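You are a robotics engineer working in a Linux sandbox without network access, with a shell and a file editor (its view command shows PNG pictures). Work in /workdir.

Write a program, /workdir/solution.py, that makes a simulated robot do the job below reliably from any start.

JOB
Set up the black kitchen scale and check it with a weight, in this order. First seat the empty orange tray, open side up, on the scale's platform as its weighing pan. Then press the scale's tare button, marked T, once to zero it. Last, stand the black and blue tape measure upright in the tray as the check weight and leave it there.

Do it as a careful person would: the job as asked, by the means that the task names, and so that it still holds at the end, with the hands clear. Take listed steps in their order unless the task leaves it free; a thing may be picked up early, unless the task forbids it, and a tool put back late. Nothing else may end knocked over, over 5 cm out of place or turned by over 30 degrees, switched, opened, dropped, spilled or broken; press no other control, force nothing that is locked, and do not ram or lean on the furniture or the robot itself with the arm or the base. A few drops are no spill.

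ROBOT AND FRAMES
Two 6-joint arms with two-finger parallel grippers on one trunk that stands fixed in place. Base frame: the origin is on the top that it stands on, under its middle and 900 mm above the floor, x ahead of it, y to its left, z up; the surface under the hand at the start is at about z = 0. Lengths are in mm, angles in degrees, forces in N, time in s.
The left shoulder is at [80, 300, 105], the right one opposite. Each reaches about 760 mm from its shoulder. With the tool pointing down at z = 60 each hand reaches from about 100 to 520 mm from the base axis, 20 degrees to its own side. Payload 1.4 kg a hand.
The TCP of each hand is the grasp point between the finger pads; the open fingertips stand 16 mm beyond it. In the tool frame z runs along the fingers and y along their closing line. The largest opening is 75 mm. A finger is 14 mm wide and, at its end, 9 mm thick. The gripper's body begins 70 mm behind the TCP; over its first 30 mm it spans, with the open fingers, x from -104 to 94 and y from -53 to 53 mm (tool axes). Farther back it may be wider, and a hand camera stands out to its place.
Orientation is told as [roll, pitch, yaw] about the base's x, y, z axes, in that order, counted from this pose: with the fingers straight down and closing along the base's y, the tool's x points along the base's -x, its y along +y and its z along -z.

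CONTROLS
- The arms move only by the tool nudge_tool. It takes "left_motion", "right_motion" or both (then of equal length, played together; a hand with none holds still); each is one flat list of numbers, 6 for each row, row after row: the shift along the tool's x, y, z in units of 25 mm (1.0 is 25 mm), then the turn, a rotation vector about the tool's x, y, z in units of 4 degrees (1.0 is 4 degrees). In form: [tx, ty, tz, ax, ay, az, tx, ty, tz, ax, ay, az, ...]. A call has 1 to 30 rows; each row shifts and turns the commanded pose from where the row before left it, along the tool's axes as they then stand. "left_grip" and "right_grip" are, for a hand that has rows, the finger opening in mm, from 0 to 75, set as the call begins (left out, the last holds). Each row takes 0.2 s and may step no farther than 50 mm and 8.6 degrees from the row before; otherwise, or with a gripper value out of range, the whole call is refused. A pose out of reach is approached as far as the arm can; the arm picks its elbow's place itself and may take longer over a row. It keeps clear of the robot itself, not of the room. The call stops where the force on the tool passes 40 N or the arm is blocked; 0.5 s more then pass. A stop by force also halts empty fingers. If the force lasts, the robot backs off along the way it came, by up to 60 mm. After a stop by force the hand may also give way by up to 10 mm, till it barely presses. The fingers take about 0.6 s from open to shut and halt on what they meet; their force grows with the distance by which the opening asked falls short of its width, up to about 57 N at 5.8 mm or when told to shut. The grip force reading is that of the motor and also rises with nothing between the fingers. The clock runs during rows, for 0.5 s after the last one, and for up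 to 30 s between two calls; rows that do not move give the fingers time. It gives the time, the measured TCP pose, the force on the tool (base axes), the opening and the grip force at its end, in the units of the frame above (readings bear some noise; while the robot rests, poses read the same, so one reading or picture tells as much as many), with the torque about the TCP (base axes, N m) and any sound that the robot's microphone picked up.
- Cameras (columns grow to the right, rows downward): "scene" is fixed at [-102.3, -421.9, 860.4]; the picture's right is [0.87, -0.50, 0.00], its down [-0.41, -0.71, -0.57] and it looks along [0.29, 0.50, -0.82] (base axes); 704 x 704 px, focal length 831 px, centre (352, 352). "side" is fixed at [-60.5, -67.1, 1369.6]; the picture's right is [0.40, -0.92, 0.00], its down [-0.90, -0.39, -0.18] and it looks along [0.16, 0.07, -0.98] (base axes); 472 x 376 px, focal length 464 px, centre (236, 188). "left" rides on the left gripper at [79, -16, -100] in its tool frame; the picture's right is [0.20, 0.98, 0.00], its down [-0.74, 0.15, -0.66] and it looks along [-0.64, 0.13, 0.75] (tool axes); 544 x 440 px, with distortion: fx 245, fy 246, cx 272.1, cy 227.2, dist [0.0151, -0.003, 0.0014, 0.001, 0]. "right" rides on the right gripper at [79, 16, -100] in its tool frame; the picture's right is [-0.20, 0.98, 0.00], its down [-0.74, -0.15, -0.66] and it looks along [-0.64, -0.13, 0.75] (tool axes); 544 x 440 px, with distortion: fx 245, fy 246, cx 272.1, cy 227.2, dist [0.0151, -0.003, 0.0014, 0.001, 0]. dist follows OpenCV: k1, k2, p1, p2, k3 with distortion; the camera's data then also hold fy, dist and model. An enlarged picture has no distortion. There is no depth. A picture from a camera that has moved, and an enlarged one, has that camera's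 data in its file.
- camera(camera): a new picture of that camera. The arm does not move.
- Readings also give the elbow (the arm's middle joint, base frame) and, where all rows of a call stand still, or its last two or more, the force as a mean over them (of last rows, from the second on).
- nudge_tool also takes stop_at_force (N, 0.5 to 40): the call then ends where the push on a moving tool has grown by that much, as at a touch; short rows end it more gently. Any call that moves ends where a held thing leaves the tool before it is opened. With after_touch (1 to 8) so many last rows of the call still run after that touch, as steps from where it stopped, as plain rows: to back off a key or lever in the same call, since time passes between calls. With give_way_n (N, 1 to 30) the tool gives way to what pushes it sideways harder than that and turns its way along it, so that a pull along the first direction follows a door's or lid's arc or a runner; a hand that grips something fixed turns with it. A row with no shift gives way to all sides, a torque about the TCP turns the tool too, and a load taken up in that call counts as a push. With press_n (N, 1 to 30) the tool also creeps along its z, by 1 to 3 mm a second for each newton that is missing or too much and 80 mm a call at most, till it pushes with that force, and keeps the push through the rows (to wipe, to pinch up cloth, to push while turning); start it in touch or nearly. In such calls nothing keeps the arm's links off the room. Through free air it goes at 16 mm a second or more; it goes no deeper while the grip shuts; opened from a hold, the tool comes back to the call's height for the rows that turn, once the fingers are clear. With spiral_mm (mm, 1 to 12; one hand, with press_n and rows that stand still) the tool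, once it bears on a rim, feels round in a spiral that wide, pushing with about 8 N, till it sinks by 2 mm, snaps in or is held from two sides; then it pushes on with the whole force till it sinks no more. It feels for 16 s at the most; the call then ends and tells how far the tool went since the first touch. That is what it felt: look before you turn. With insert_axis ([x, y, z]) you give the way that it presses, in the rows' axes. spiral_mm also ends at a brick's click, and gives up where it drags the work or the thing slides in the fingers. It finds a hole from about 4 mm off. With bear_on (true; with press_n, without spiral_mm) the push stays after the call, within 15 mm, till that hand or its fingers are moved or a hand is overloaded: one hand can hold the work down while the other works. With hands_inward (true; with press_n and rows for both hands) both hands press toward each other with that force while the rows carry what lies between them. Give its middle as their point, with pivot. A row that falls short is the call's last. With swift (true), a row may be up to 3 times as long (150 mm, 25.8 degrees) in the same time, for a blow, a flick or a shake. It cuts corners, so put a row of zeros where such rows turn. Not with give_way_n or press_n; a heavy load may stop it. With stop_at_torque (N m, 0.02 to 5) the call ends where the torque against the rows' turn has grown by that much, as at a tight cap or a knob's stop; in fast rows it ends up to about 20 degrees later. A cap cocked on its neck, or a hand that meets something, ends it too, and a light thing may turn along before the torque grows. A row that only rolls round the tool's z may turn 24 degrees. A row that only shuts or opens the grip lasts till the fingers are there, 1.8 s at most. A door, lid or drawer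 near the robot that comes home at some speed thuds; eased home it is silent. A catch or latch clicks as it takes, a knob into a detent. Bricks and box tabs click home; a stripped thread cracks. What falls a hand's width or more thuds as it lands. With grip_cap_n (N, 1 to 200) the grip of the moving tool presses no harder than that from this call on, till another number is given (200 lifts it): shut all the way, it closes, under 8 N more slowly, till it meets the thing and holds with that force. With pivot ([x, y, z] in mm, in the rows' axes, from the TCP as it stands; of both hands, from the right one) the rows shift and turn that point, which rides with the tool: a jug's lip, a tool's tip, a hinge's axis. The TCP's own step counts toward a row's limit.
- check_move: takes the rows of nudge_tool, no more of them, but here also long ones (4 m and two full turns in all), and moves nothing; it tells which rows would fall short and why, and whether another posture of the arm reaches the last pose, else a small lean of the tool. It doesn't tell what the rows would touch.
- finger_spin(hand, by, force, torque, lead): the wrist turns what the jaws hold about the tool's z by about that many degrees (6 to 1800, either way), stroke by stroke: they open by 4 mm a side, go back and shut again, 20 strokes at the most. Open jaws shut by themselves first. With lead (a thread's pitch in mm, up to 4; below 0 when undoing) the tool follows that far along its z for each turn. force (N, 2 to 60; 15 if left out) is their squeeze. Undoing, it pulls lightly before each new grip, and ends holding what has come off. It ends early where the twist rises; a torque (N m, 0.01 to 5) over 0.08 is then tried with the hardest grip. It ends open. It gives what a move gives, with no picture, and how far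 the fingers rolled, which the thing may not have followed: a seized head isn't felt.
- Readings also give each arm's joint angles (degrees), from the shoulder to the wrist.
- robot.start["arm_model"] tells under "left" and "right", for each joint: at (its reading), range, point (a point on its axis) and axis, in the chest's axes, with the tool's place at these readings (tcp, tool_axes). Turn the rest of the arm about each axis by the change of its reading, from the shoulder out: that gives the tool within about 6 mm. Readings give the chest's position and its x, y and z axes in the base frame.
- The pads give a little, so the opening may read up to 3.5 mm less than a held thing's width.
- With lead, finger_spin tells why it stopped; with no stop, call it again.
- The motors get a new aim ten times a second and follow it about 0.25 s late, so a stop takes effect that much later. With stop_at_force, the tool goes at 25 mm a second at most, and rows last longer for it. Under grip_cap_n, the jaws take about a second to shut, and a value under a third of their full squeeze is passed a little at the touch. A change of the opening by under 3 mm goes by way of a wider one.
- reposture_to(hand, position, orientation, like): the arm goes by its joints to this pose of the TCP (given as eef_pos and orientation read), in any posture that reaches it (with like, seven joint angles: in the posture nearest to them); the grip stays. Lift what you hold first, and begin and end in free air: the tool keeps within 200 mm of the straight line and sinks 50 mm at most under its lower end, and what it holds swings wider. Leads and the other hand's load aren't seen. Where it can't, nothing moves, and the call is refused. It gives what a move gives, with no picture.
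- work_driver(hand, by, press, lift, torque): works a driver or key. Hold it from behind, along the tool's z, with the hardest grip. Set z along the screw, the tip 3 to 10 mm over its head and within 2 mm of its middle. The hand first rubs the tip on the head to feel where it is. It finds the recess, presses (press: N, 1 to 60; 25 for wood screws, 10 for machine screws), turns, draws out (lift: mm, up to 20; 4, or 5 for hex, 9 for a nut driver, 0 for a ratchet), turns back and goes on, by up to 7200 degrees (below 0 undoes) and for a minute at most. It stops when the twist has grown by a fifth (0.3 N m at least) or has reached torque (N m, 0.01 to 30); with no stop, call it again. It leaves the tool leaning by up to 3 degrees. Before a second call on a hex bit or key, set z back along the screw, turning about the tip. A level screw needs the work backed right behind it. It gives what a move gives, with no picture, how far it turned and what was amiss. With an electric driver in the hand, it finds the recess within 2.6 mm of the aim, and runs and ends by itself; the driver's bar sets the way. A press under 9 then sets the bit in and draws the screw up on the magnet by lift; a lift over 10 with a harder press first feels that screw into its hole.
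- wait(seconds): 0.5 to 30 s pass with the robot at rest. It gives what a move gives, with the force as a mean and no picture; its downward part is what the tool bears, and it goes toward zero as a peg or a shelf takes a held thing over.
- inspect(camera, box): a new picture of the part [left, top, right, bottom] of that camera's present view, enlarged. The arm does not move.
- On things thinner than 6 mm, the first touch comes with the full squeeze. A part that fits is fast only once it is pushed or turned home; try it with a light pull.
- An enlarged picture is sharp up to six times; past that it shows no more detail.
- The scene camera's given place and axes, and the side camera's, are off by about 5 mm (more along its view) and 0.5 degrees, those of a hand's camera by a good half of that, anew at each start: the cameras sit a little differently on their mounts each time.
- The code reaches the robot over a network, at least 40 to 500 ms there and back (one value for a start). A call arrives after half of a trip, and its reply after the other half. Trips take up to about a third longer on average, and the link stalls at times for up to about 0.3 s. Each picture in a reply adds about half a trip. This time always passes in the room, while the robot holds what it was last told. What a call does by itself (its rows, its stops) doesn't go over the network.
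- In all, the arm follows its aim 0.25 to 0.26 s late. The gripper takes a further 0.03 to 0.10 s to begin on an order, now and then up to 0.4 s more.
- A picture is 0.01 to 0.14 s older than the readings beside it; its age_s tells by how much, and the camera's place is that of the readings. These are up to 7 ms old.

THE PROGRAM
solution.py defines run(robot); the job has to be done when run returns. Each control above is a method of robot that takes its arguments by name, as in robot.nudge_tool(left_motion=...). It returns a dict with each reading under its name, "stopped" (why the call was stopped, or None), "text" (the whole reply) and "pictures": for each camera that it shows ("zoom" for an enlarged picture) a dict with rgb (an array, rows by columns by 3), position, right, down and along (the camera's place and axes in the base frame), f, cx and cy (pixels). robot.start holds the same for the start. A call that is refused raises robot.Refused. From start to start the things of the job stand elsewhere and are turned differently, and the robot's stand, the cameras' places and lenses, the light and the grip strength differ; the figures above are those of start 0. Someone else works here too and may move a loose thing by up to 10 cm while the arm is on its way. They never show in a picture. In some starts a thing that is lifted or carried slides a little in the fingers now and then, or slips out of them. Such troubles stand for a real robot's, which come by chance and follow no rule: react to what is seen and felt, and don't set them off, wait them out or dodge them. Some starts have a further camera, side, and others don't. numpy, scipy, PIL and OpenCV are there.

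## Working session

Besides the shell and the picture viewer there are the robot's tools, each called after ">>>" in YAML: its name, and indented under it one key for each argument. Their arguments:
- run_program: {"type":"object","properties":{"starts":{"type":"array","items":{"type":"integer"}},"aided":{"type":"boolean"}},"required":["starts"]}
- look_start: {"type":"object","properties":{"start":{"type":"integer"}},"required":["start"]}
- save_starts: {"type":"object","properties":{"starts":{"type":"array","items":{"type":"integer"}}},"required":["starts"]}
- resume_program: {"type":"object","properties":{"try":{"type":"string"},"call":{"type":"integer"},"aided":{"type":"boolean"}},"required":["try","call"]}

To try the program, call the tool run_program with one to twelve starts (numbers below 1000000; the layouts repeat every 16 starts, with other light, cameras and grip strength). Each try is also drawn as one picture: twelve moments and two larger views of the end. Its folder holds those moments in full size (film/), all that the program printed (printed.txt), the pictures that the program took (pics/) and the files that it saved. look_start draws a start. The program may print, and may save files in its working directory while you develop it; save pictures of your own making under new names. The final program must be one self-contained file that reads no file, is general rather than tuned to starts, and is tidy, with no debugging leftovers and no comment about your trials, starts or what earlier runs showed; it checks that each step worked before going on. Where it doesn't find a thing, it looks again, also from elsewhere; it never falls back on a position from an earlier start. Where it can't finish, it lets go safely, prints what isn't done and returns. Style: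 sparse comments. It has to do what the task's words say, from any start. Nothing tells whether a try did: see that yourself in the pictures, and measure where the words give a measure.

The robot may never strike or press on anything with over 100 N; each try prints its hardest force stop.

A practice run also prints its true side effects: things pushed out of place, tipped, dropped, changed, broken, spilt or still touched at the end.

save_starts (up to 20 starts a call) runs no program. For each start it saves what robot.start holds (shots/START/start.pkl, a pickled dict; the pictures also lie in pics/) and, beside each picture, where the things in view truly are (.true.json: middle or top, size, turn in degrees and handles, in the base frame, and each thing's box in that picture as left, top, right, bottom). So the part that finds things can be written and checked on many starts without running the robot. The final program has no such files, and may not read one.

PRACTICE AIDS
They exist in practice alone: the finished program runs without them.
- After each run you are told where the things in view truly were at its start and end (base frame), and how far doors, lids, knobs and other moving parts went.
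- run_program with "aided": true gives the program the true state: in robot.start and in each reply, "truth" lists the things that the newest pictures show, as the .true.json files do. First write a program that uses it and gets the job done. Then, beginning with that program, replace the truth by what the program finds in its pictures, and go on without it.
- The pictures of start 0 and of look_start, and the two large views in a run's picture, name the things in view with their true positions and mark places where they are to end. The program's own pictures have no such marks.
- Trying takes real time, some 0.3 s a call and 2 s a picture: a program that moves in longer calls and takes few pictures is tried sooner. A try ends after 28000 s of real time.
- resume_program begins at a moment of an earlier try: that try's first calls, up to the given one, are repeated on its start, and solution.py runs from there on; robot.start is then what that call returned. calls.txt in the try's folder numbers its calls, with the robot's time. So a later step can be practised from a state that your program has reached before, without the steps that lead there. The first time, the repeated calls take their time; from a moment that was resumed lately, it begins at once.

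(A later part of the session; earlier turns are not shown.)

View /workdir/tmp/scene0.png

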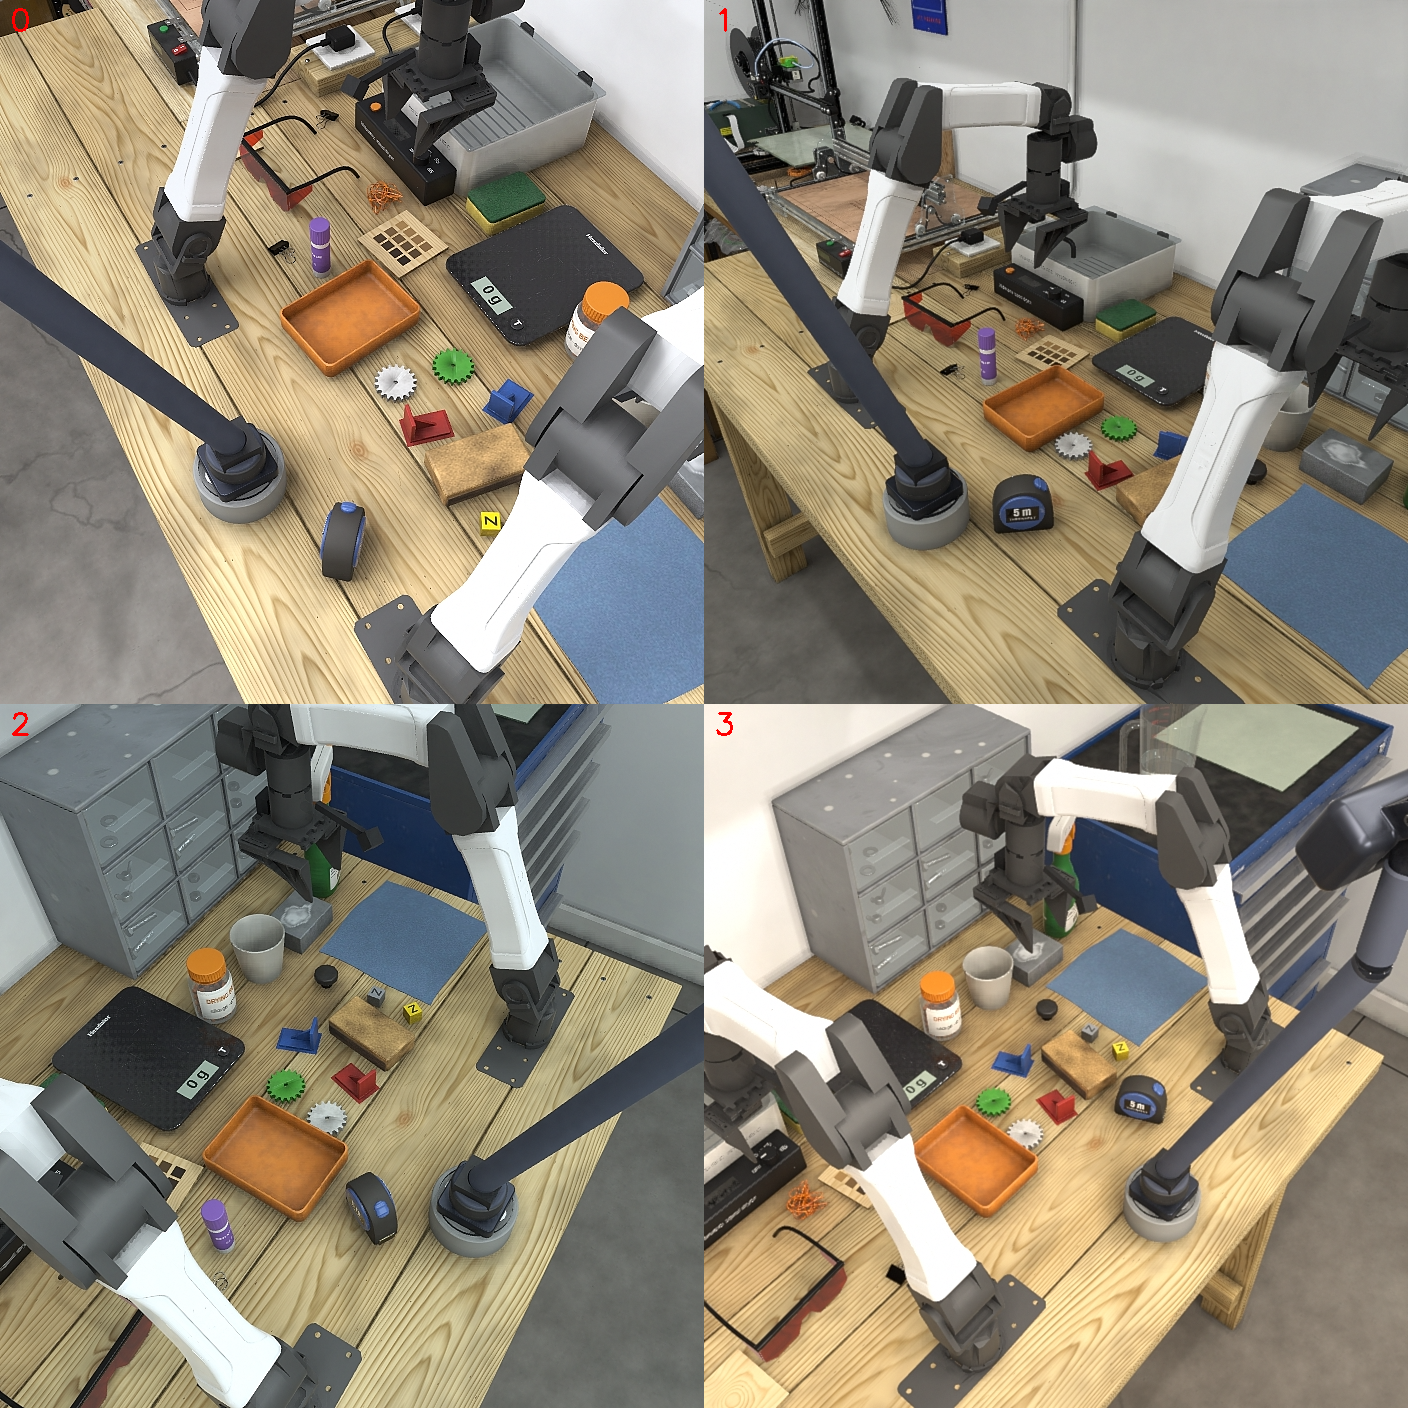

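View /workdir/tmp/scene1.png

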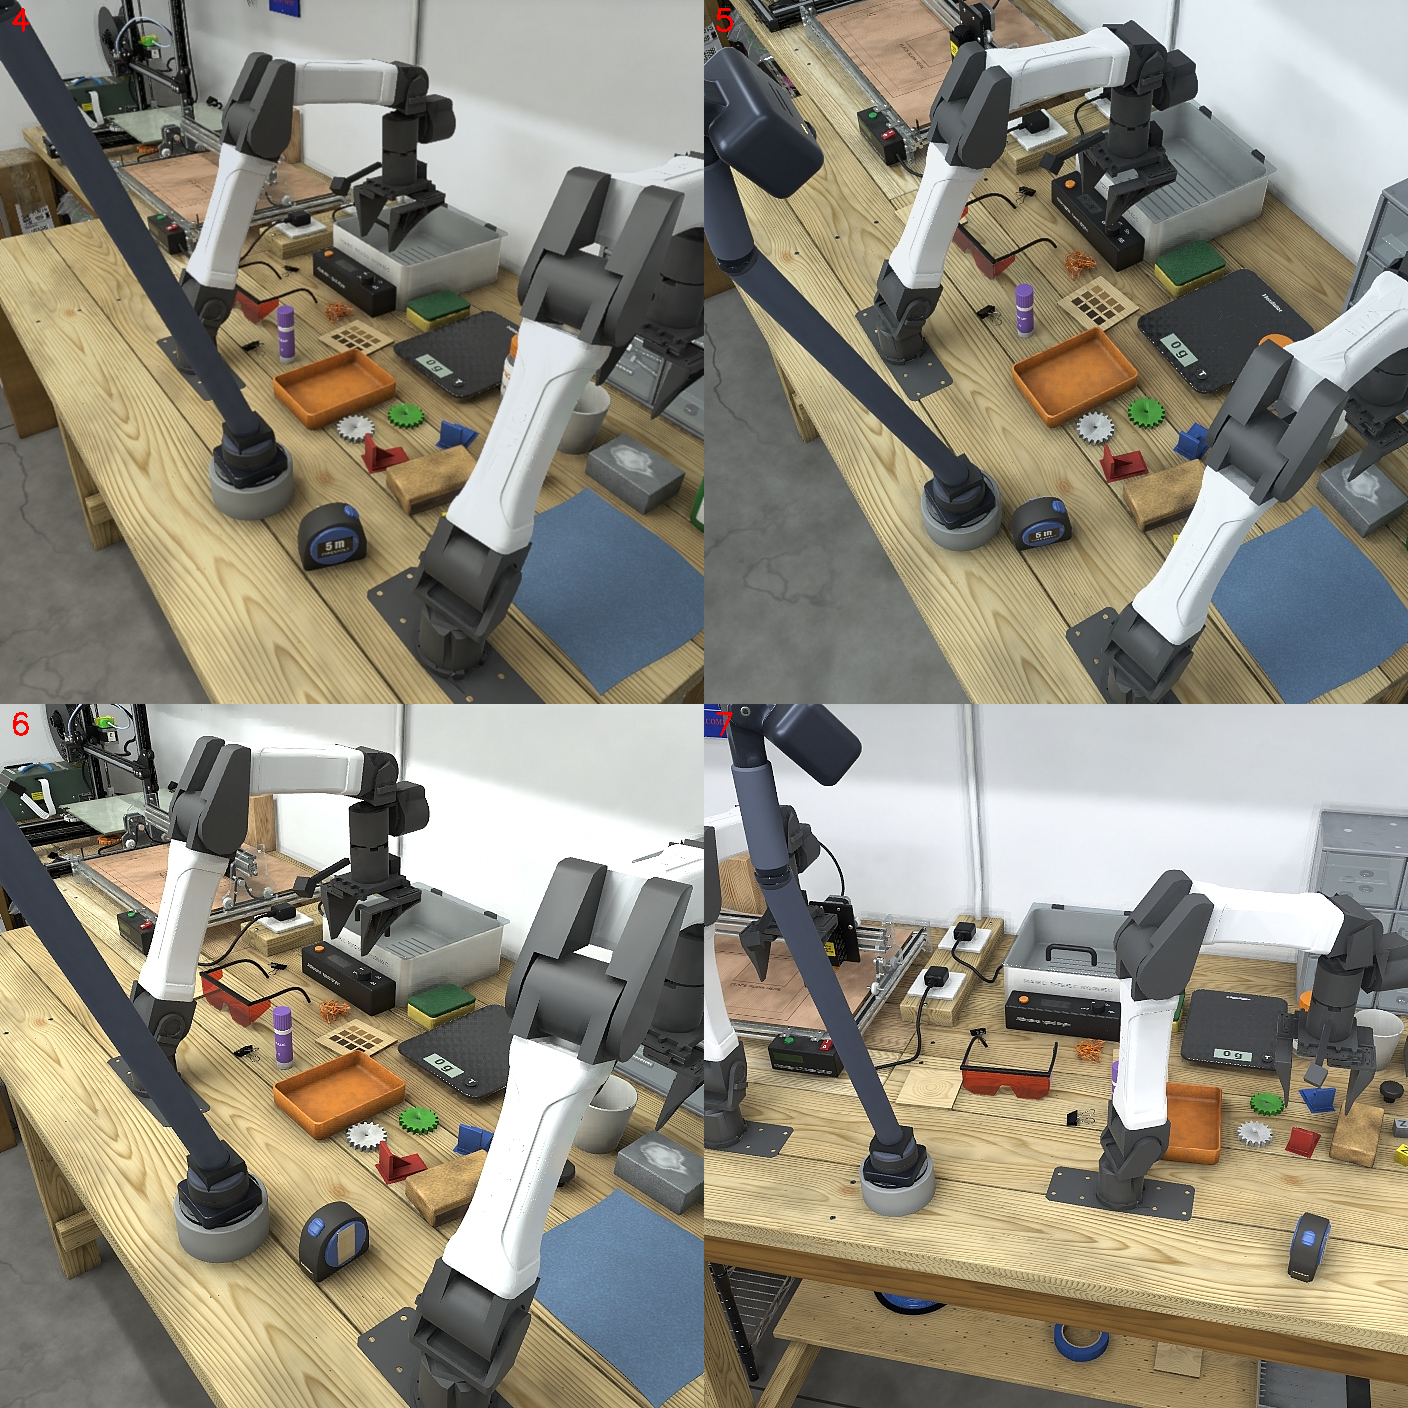

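View /workdir/tmp/scene2.png

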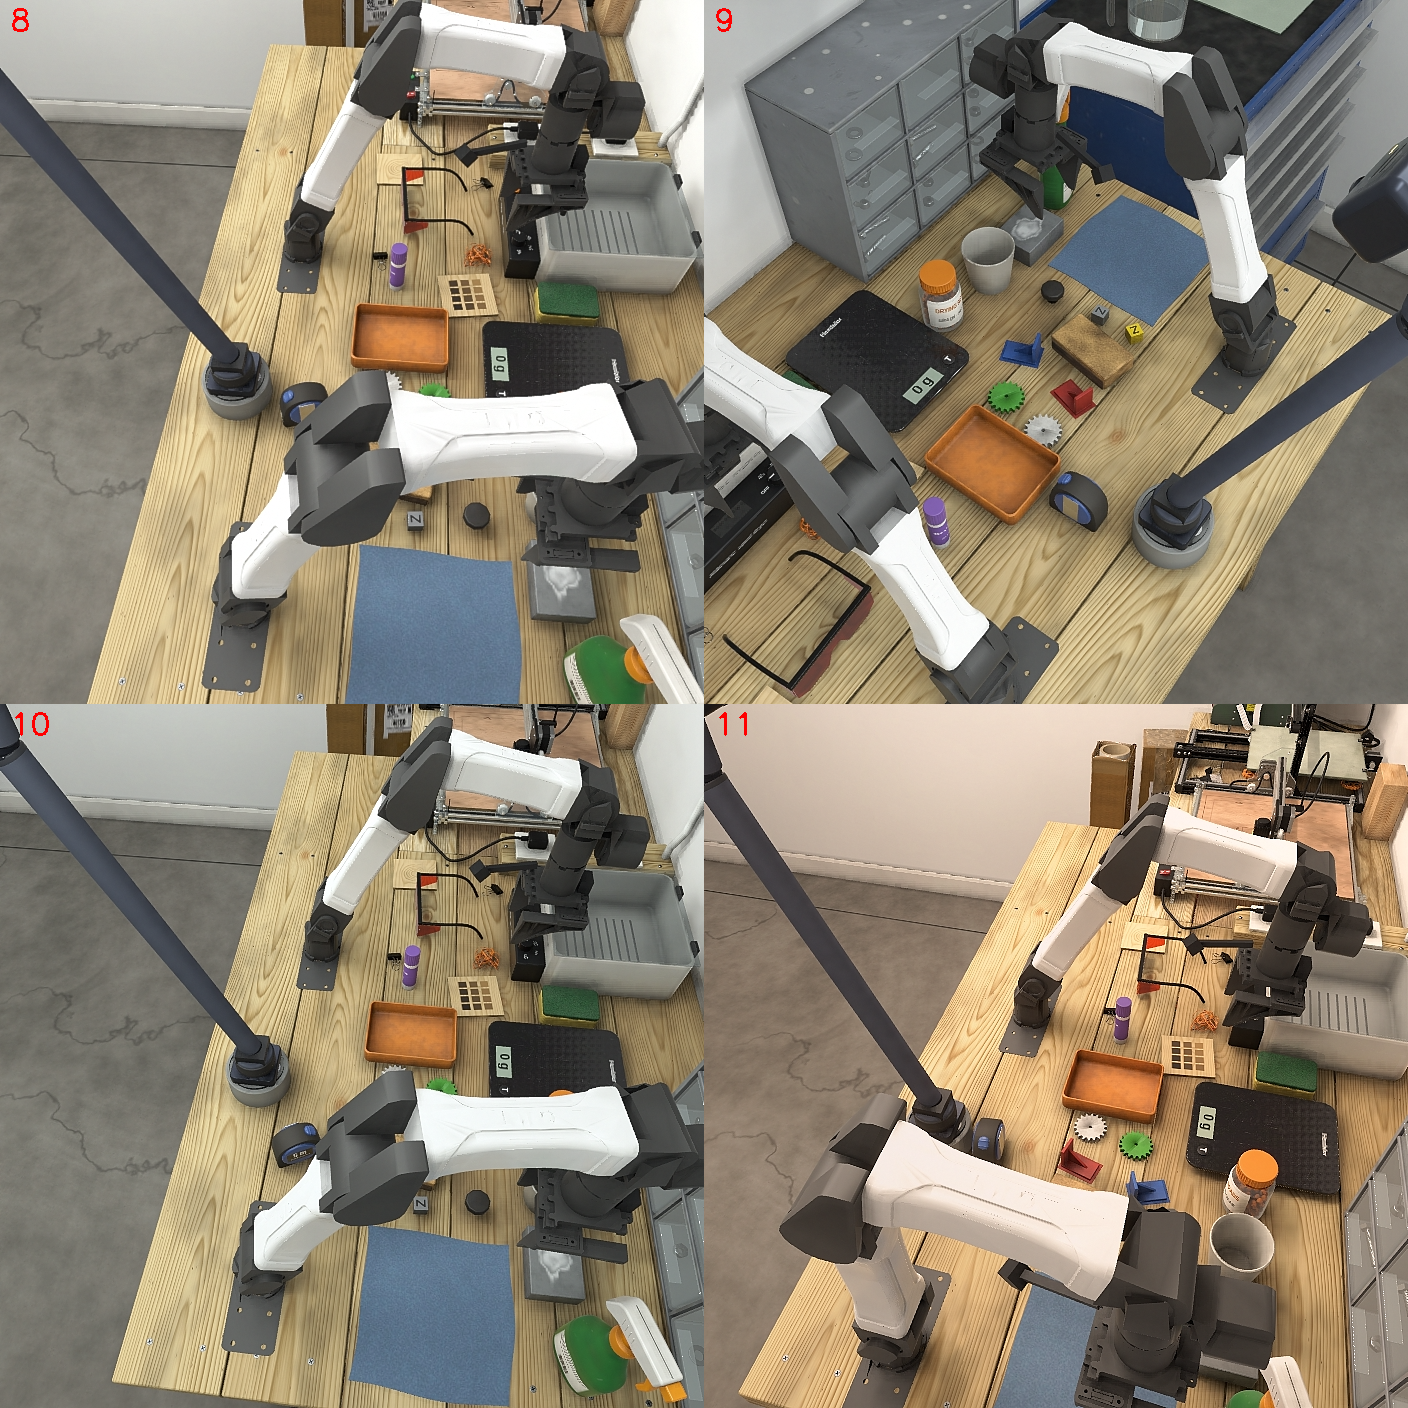

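View /workdir/tmp/scene3.png

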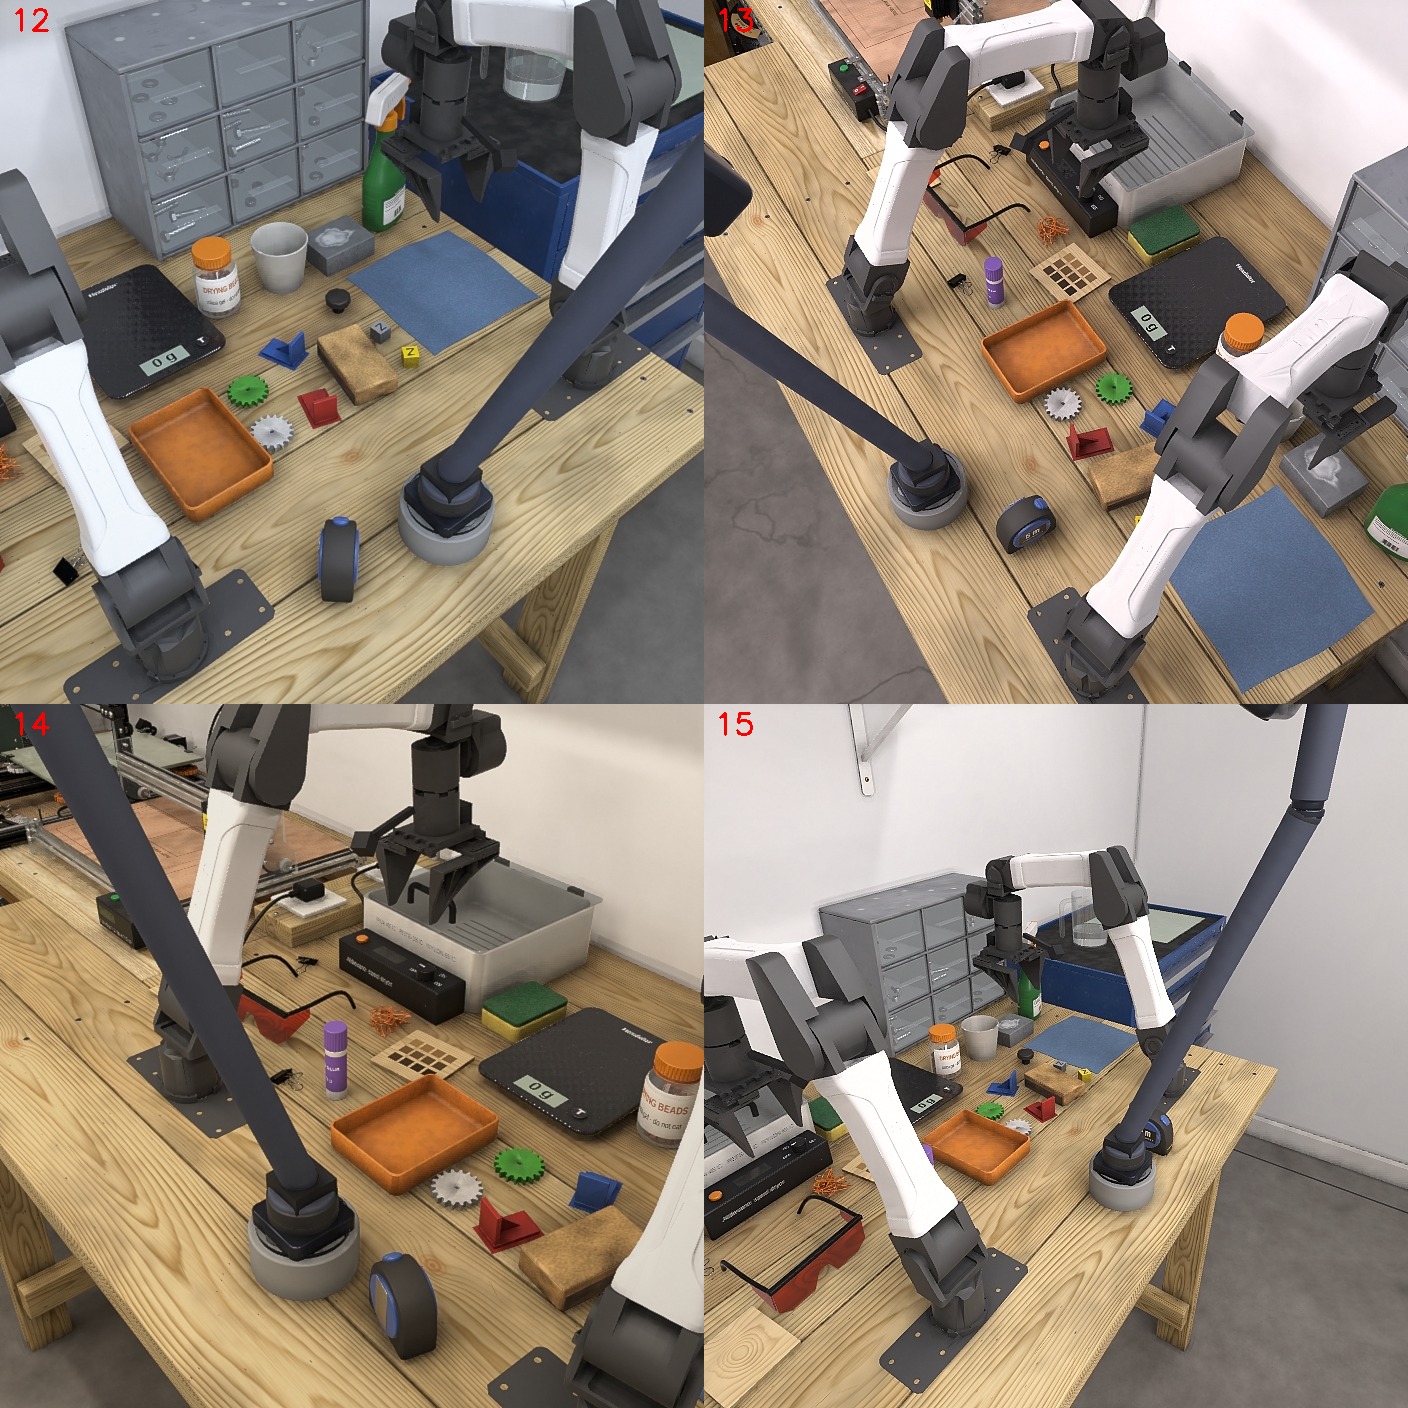

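```bash
cd /workdir; python3 -c "
import pickle, numpy as np, cv2
ims=[]
for i in range(16):
    s=pickle.load(open(f'shots/{i}/start.pkl','rb'))
    p=s['pictures']['side']
    im=p['rgb'][:,:,::-1].copy()
    print(i,im.shape,p['position'],p['f'],p['along'], s['pictures']['left']['f'],s['pictures']['right']['f'], s['left_orientation'], s['right_orientation'])
    im=cv2.resize(im,(472,376))
    cv2.putText(im,str(i),(10,30),0,1,(0,0,255),2)
    ims.append(im)
cv2.imwrite(f'tmp/side.png',np.vstack([np.hstack(ims[4*k:4*k+4]) for k in range(4)]))
"
```

```text
0 (376, 472, 3) [ -60.5  -67.1 1369.6] 463.7 [ 0.1636  0.0706 -0.984 ] 245.0 245.0 [-0.2, -0.3, 0.3] [0.4, -0.2, 0.3]
1 (376, 472, 3) [  44.3   78.1 1000.8] 347.5 [ 0.1697 -0.0391 -0.9847] 245.0 245.0 [-0.2, -0.3, 0.3] [0.3, 0.0, -0.2]
2 (376, 472, 3) [  43.2 -264.4  948.7] 466.5 [ 0.1764  0.4245 -0.8881] 245.0 245.0 [-0.2, -0.2, 0.2] [0.2, -0.2, -0.3]
3 (376, 472, 3) [ 186.5  -66.2 1009.6] 467.5 [ 0.0193  0.1256 -0.9919] 245.0 245.0 [-0.3, -0.2, 0.3] [0.3, 0.0, 0.2]
4 (376, 472, 3) [-109.2  227.6 1353.7] 516.5 [ 0.1928 -0.2411 -0.9512] 245.0 245.0 [-0.3, -0.1, 0.2] [0.4, -0.2, 0.2]
5 (376, 472, 3) [  98.5   10.1 1018.4] 318.6 [ 0.0749  0.0026 -0.9972] 245.0 245.0 [-0.3, -0.3, 0.3] [0.4, -0.4, 0.2]
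6 (376, 472, 3) [ 183.4 -310.2  962.6] 403.9 [-0.0336  0.3989 -0.9164] 245.0 245.0 [-0.3, 0.0, 0.3] [0.2, 0.2, -0.4]
7 (376, 472, 3) [-113.6  -56.  1086.3] 379.0 [ 0.3779 -0.156  -0.9126] 245.0 245.0 [-0.3, -0.1, 0.2] [-0.5, 0.2, -0.3]
8 (376, 472, 3) [-18.7 132.7 966.7] 411.3 [ 0.2759 -0.1141 -0.9544] 245.0 245.0 [-0.3, -0.2, 0.2] [0.3, 0.0, 0.3]
9 (376, 472, 3) [ 167.   -54.6 1001. ] 429.3 [ 0.1079  0.0417 -0.9933] 245.0 245.0 [-0.3, -0.1, 0.3] [0.3, 0.2, -0.2]
10 (376, 472, 3) [ 48.2 318.2 973.2] 422.2 [ 0.1355 -0.3812 -0.9145] 245.0 245.0 [-0.2, -0.4, 0.3] [0.4, -0.2, 0.4]
11 (376, 472, 3) [142.7 182.  989.9] 403.3 [ 0.0637 -0.2317 -0.9707] 245.0 245.0 [-0.2, -0.4, 0.2] [0.3, 0.2, 0.0]
12 (376, 472, 3) [ 197.1   91.7 1029.9] 360.2 [-0.0447 -0.0992 -0.9941] 245.0 245.0 [-0.4, -0.4, 0.2] [0.3, 0.0, -0.2]
13 (376, 472, 3) [-117.8   29.5 1338.8] 496.9 [ 0.2441  0.0024 -0.9697] 245.0 245.0 [-0.3, -0.3, 0.2] [0.4, -0.3, 0.0]
14 (376, 472, 3) [  98.9  129.6 1026.3] 412.6 [ 0.0203 -0.1271 -0.9917] 245.0 245.0 [-0.3, 0.2, 0.2] [0.4, -0.2, 0.3]
15 (376, 472, 3) [-102.5   -6.1 1010.6] 315.3 [ 0.2616 -0.0011 -0.9652] 245.0 245.0 [-0.3, -0.3, 0.3] [0.2, -0.1, -0.4]
```

View /workdir/tmp/side.png

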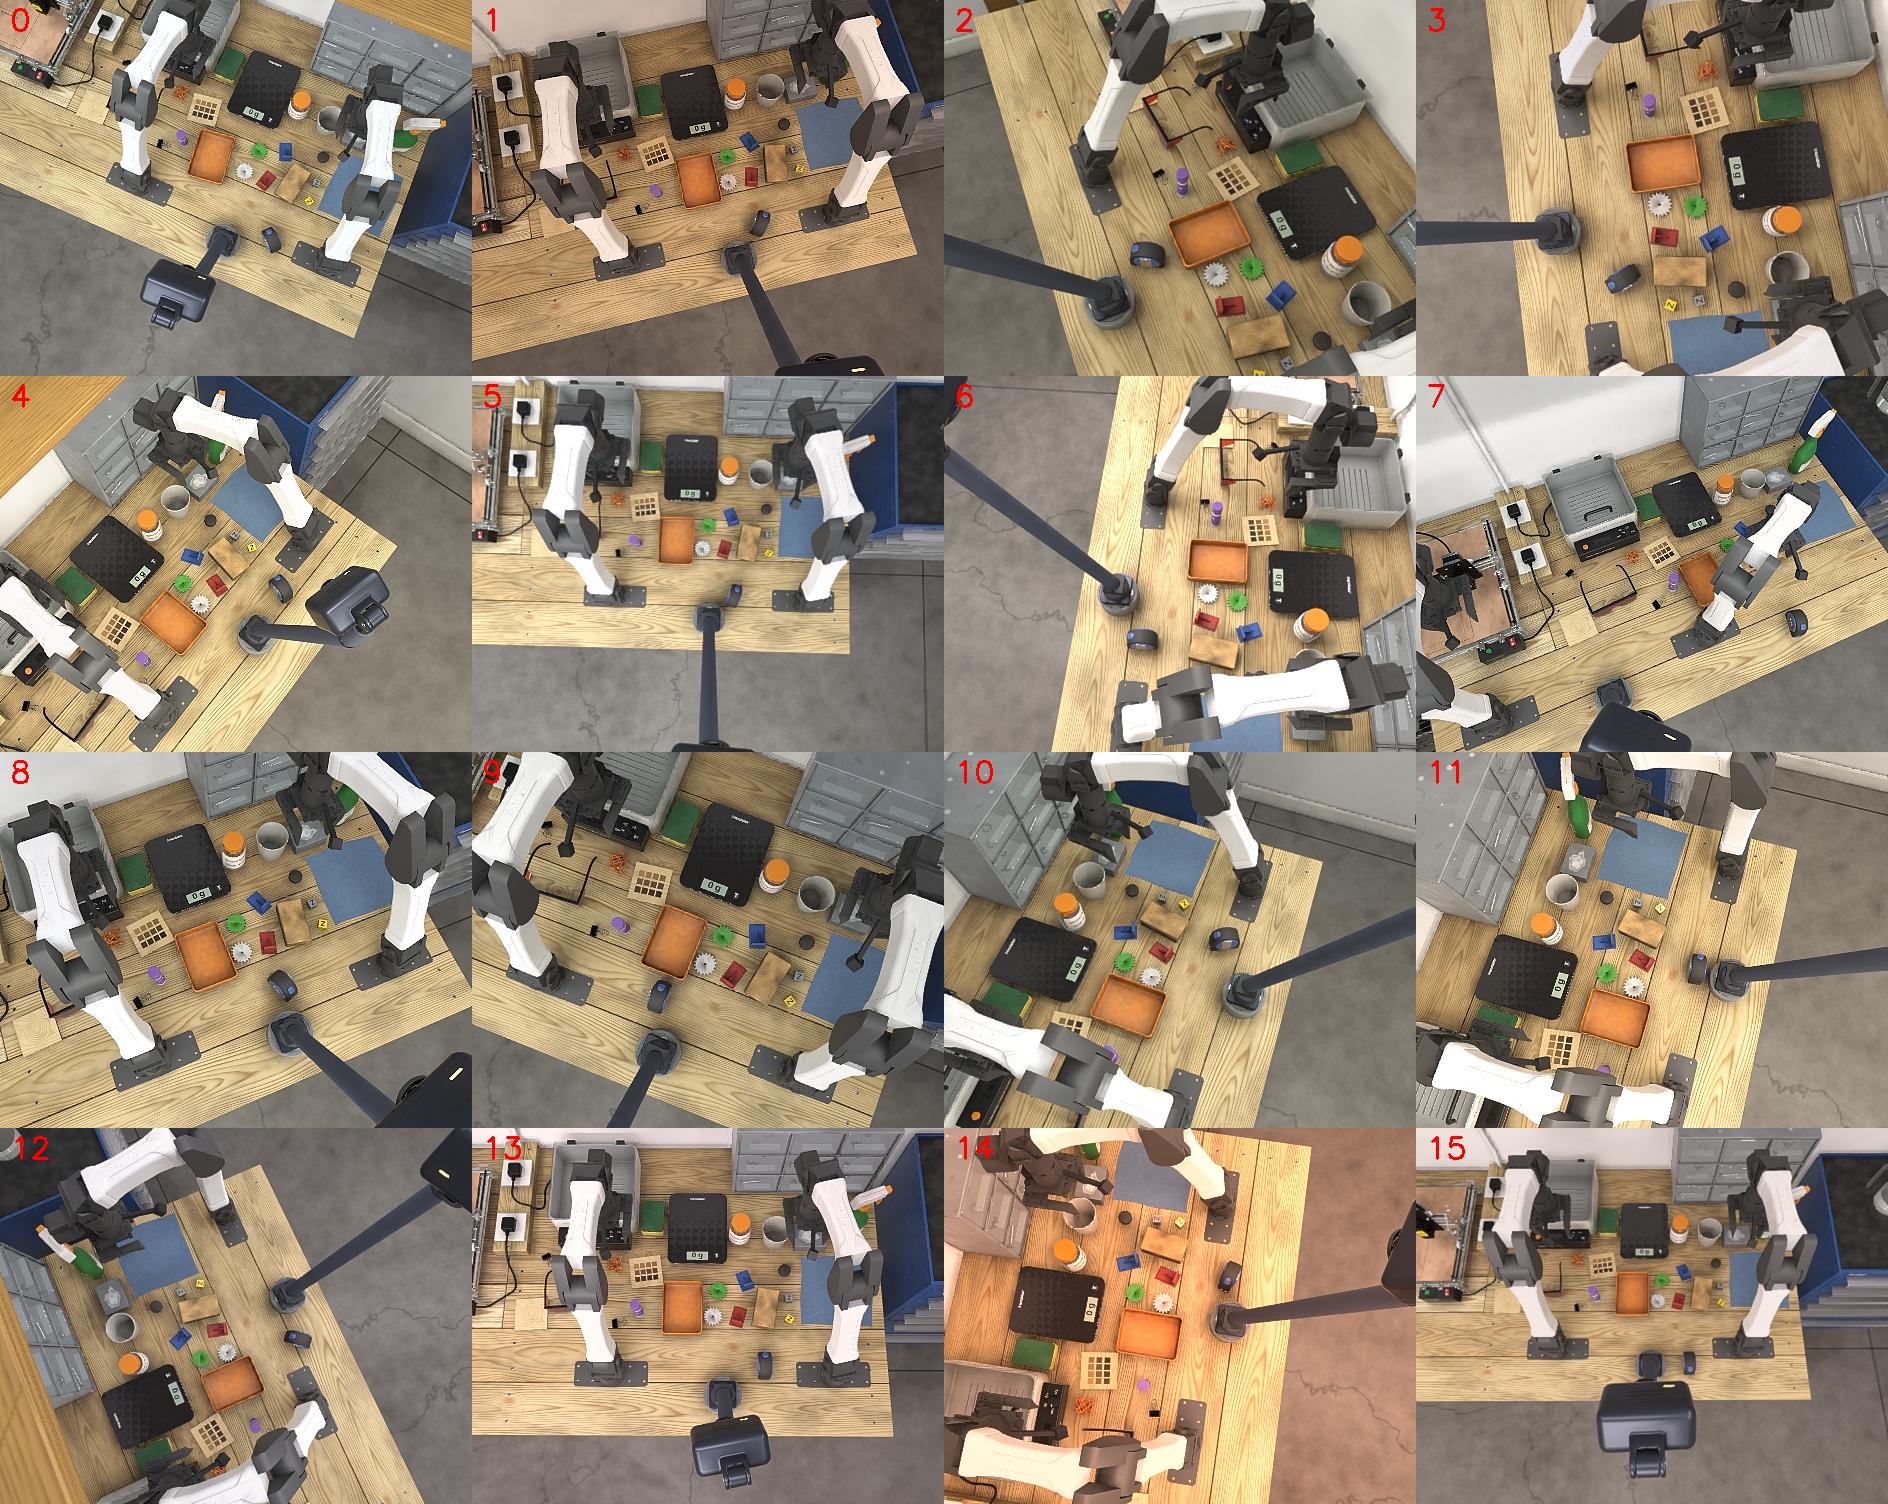

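>>> save_starts:
  starts: [16,17,18,19,20,21,22,23,24,25,26,27,28,29,30,31]

```text
shots/16: start.pkl, pics/000_scene.true.json, pics/000_right.true.json, pics/000_left.true.json, pics/000_side.true.json
shots/17: start.pkl, pics/000_scene.true.json, pics/000_right.true.json, pics/000_left.true.json, pics/000_side.true.json
shots/18: start.pkl, pics/000_scene.true.json, pics/000_right.true.json, pics/000_left.true.json, pics/000_side.true.json
shots/19: start.pkl, pics/000_scene.true.json, pics/000_right.true.json, pics/000_left.true.json, pics/000_side.true.json
shots/20: start.pkl, pics/000_scene.true.json, pics/000_right.true.json, pics/000_left.true.json, pics/000_side.true.json
shots/21: start.pkl, pics/000_scene.true.json, pics/000_right.true.json, pics/000_left.true.json, pics/000_side.true.json
shots/22: start.pkl, pics/000_scene.true.json, pics/000_right.true.json, pics/000_left.true.json, pics/000_side.true.json
shots/23: start.pkl, pics/000_scene.true.json, pics/000_right.true.json, pics/000_left.true.json, pics/000_side.true.json
shots/24: start.pkl, pics/000_scene.true.json, pics/000_right.true.json, pics/000_left.true.json, pics/000_side.true.json
shots/25: start.pkl, pics/000_scene.true.json, pics/000_right.true.json, pics/000_left.true.json, pics/000_side.true.json
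shots/26: start.pkl, pics/000_scene.true.json, pics/000_right.true.json, pics/000_left.true.json, pics/000_side.true.json
shots/27: start.pkl, pics/000_scene.true.json, pics/000_right.true.json, pics/000_left.true.json, pics/000_side.true.json
shots/28: start.pkl, pics/000_scene.true.json, pics/000_right.true.json, pics/000_left.true.json, pics/000_side.true.json
shots/29: start.pkl, pics/000_scene.true.json, pics/000_right.true.json, pics/000_left.true.json, pics/000_side.true.json
shots/30: start.pkl, pics/000_scene.true.json, pics/000_right.true.json, pics/000_left.true.json, pics/000_side.true.json
shots/31: start.pkl, pics/000_scene.true.json, pics/000_right.true.json, pics/000_left.true.json, pics/000_side.true.json
```

```bash
cd /workdir; python3 -c "
import json,pickle
for i in range(16,32):
    s=pickle.load(open(f'shots/{i}/start.pkl','rb'))
    print(i, list(s['pictures']), s['pictures']['scene']['position'], s['pictures']['scene']['f'], s['left_eef_pos'], s['right_eef_pos'])
    seen={}
    out=''
    for c in ['scene','side','left','right']:
        t=json.load(open(f'shots/{i}/pics/000_{c}.true.json'))['things']
        for o in t:
            if any(k in o['name'] for k in ['tray','tape','pan']) and o['name'] not in seen:
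                seen[o['name']]=1
                out+=f\"   {o['name']} {o.get('centre',o.get('top'))} {o['yaw']}\"
    print(out)
names={}
for c in ['scene','side','left','right']:
  for i in [5,21]:
    for o in json.load(open(f'shots/{i}/pics/000_{c}.true.json'))['things']:
        names[o['name']]=o
for o in names.values(): print({k:v for k,v in o.items() if k in ('name','centre','top','size','foot_top_z')})
"; python3 -c "
import pickle, numpy as np, cv2
ims=[]
for i in range(16,32):
    s=pickle.load(open(f'/workdir/shots/{i}/start.pkl','rb'))
    im=s['pictures']['scene']['rgb'][:,:,::-1].copy()
    im=cv2.resize(im,(400,400),interpolation=cv2.INTER_AREA)
    cv2.putText(im,str(i),(10,30),0,1,(0,0,255),2)
    ims.append(im)
cv2.imwrite(f'/workdir/tmp/a.png',np.vstack([np.hstack(ims[4*k:4*k+4]) for k in range(4)]))
"
```

```text
16 ['scene', 'right', 'left', 'side'] [-167.6 -443.5  813.2] 872.7 [398.9, 297.5, 125.3] [388.9, -219.4, 131.0]
   printed tray [219.0, 134.0, 15.0] 7.0   kitchen scale pan [498.0, 70.0, 18.0] -90.0   tape measure [60.0, -126.0, 33.0] 47.0
17 ['scene', 'right', 'left', 'side'] [-160.   460.2  785.6] 698.9 [398.8, 297.6, 131.6] [397.7, -297.5, 131.1]
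   printed tray [240.0, 59.0, 15.0] 0.0   kitchen scale pan [498.0, 20.0, 18.0] -90.0   tape measure [82.0, -82.0, 33.0] -35.0
18 ['scene', 'right', 'left', 'side'] [-229.7 -547.4  628.8] 617.6 [399.1, 297.6, 124.3] [398.6, -297.7, 131.2]
   printed tray [240.0, 59.0, 15.0] 0.0   kitchen scale pan [498.0, 20.0, 18.0] -90.0   tape measure [102.0, 60.0, 33.0] 151.0
19 ['scene', 'right', 'left', 'side'] [ 58.8 746.5 605.2] 750.4 [398.6, 297.4, 131.7] [388.0, -219.4, 130.9]
   printed tray [240.0, 109.0, 15.0] 0.0   kitchen scale pan [498.0, 70.0, 18.0] -90.0   tape measure [121.0, -117.0, 33.0] -158.0
20 ['scene', 'right', 'left', 'side'] [-376.3 -770.4  928.6] 967.1 [398.5, 297.2, 135.8] [389.0, -219.1, 131.2]
   printed tray [190.0, 109.0, 15.0] 0.0   kitchen scale pan [448.0, 70.0, 18.0] -90.0   tape measure [26.0, -139.0, 33.0] -18.0
21 ['scene', 'right', 'left', 'side'] [-211.8  417.6  817.4] 687.9 [399.2, 297.8, 130.6] [389.9, -219.2, 130.7]
   printed tray [240.0, 109.0, 15.0] 0.0   kitchen scale pan [498.0, 70.0, 18.0] -90.0   tape measure [72.0, -76.0, 33.0] -18.0
22 ['scene', 'right', 'left', 'side'] [-248.7 -507.5  674.4] 959.7 [397.5, 297.2, 132.1] [387.2, -219.6, 131.4]
   printed tray [240.0, 109.0, 15.0] 0.0   kitchen scale pan [498.0, 70.0, 18.0] -90.0   tape measure [71.0, -109.0, 33.0] -177.0
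23 ['scene', 'right', 'left', 'side'] [ -105.6 -1112.   1012.2] 914.3 [307.5, 297.4, 131.3] [158.8, -539.5, 131.2]
   printed tray [212.0, -369.0, 15.0] -177.0   kitchen scale pan [498.0, -430.0, 18.0] -90.0   tape measure [-10.0, -550.0, 33.0] 166.0
24 ['scene', 'right', 'left', 'side'] [-380.7  794.4  862.9] 938.3 [398.7, 297.0, 132.3] [387.7, -219.5, 131.4]
   printed tray [240.0, 109.0, 15.0] 0.0   kitchen scale pan [498.0, 70.0, 18.0] -90.0   tape measure [106.0, -31.0, 33.0] -161.0
25 ['scene', 'right', 'left', 'side'] [ 607.  -487.6  722.5] 850.7 [398.1, 297.4, 136.8] [397.0, -297.2, 131.6]
   printed tray [240.0, 59.0, 15.0] 0.0   kitchen scale pan [498.0, 20.0, 18.0] -90.0   tape measure [113.0, 44.0, 33.0] 2.0
26 ['scene', 'right', 'left', 'side'] [-154.8  445.9  843.8] 666.9 [399.3, 297.6, 115.1] [388.7, -219.2, 131.3]
   printed tray [240.0, 109.0, 15.0] 0.0   kitchen scale pan [498.0, 70.0, 18.0] -90.0   tape measure [82.0, -119.0, 33.0] 27.0
27 ['scene', 'right', 'left', 'side'] [-497.5  396.6 1046.7] 967.1 [399.7, 297.8, 112.2] [306.1, -297.6, 130.7]
   printed tray [240.0, 159.0, 15.0] 0.0   kitchen scale pan [498.0, 120.0, 18.0] -90.0   tape measure [83.0, -7.0, 33.0] -84.0
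28 ['scene', 'right', 'left', 'side'] [-333.1  338.9  776.6] 876.2 [399.3, 297.0, 118.2] [307.2, -297.5, 130.5]
   printed tray [240.0, 159.0, 15.0] 0.0   kitchen scale pan [498.0, 120.0, 18.0] -90.0   tape measure [25.0, 124.0, 33.0] -41.0
29 ['scene', 'right', 'left', 'side'] [-230.2 -527.6 1151.5] 967.1 [398.9, 297.0, 127.7] [389.2, -218.6, 130.8]
   printed tray [240.0, 109.0, 15.0] 0.0   kitchen scale pan [498.0, 70.0, 18.0] -90.0   tape measure [81.0, -111.0, 33.0] 0.0
30 ['scene', 'right', 'left', 'side'] [-302.9 -554.6  609.8] 687.6 [396.8, 297.4, 132.5] [389.0, -219.2, 131.1]
   printed tray [190.0, 59.0, 15.0] 0.0   kitchen scale pan [448.0, 20.0, 18.0] -90.0   tape measure [17.0, -113.0, 33.0] 73.0
31 ['scene', 'right', 'left', 'side'] [-258.9 -497.9  763.1] 812.7 [399.1, 297.3, 125.6] [398.2, -297.7, 131.2]
   printed tray [240.0, 59.0, 15.0] 0.0   kitchen scale pan [498.0, 20.0, 18.0] -90.0   tape measure [10.0, -120.0, 33.0] -180.0
{'name': 'printed tray', 'centre': [240.0, 109.0, 15.0], 'size': [150.0, 110.0, 30.0], 'foot_top_z': [0.0, 30.0]}
{'name': 'kitchen scale pan', 'top': [498.0, 70.0, 18.0], 'size': [146.0, 140.0]}
{'name': 'kitchen scale tare button', 'centre': [394.0, 15.0, 19.0]}
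{'name': 'tape measure', 'centre': [72.0, -76.0, 33.0], 'size': [72.0, 32.0, 67.0], 'foot_top_z': [0.0, 67.0]}
{'name': 'dryer heat dial', 'centre': [432.0, 300.0, 57.0]}
{'name': 'failed print', 'centre': [370.0, 303.0, 9.0], 'size': [47.0, 47.0, 19.0], 'foot_top_z': [-1.0, 20.0]}
{'name': 'printed knob', 'centre': [350.0, -175.0, 13.0], 'size': [36.0, 36.0, 26.0], 'foot_top_z': [0.0, 26.0]}
{'name': 'printed block', 'centre': [450.0, -250.0, 18.0], 'size': [90.0, 70.0, 35.0], 'foot_top_z': [0.0, 35.0]}
{'name': 'printed cup', 'centre': [450.0, -150.0, 38.0], 'size': [80.0, 78.0, 75.0], 'foot_top_z': [0.0, 75.0]}
{'name': 'dryer start button', 'centre': [435.0, 430.0, 53.0]}
{'name': 'scorched coaster', 'centre': [350.0, 215.0, 3.0], 'size': [90.0, 90.0, 6.0], 'foot_top_z': [0.0, 6.0]}
{'name': 'glass cleaner bottle', 'centre': [480.0, -370.0, 112.0], 'size': [99.0, 52.0, 225.0], 'foot_top_z': [0.0, 225.0]}
{'name': 'printed cube', 'centre': [270.0, -185.0, 10.0], 'size': [20.0, 20.0, 20.0], 'foot_top_z': [0.0, 20.0]}
{'name': 'spool dryer', 'centre': [559.0, 360.0, 46.0], 'size': [236.0, 288.0, 92.0], 'foot_top_z': [0.0, 92.0]}
{'name': 'sponge', 'centre': [510.0, 198.0, 16.0]}
{'name': 'cleaning cloth', 'centre': [298.0, -322.0, 1.0]}
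```

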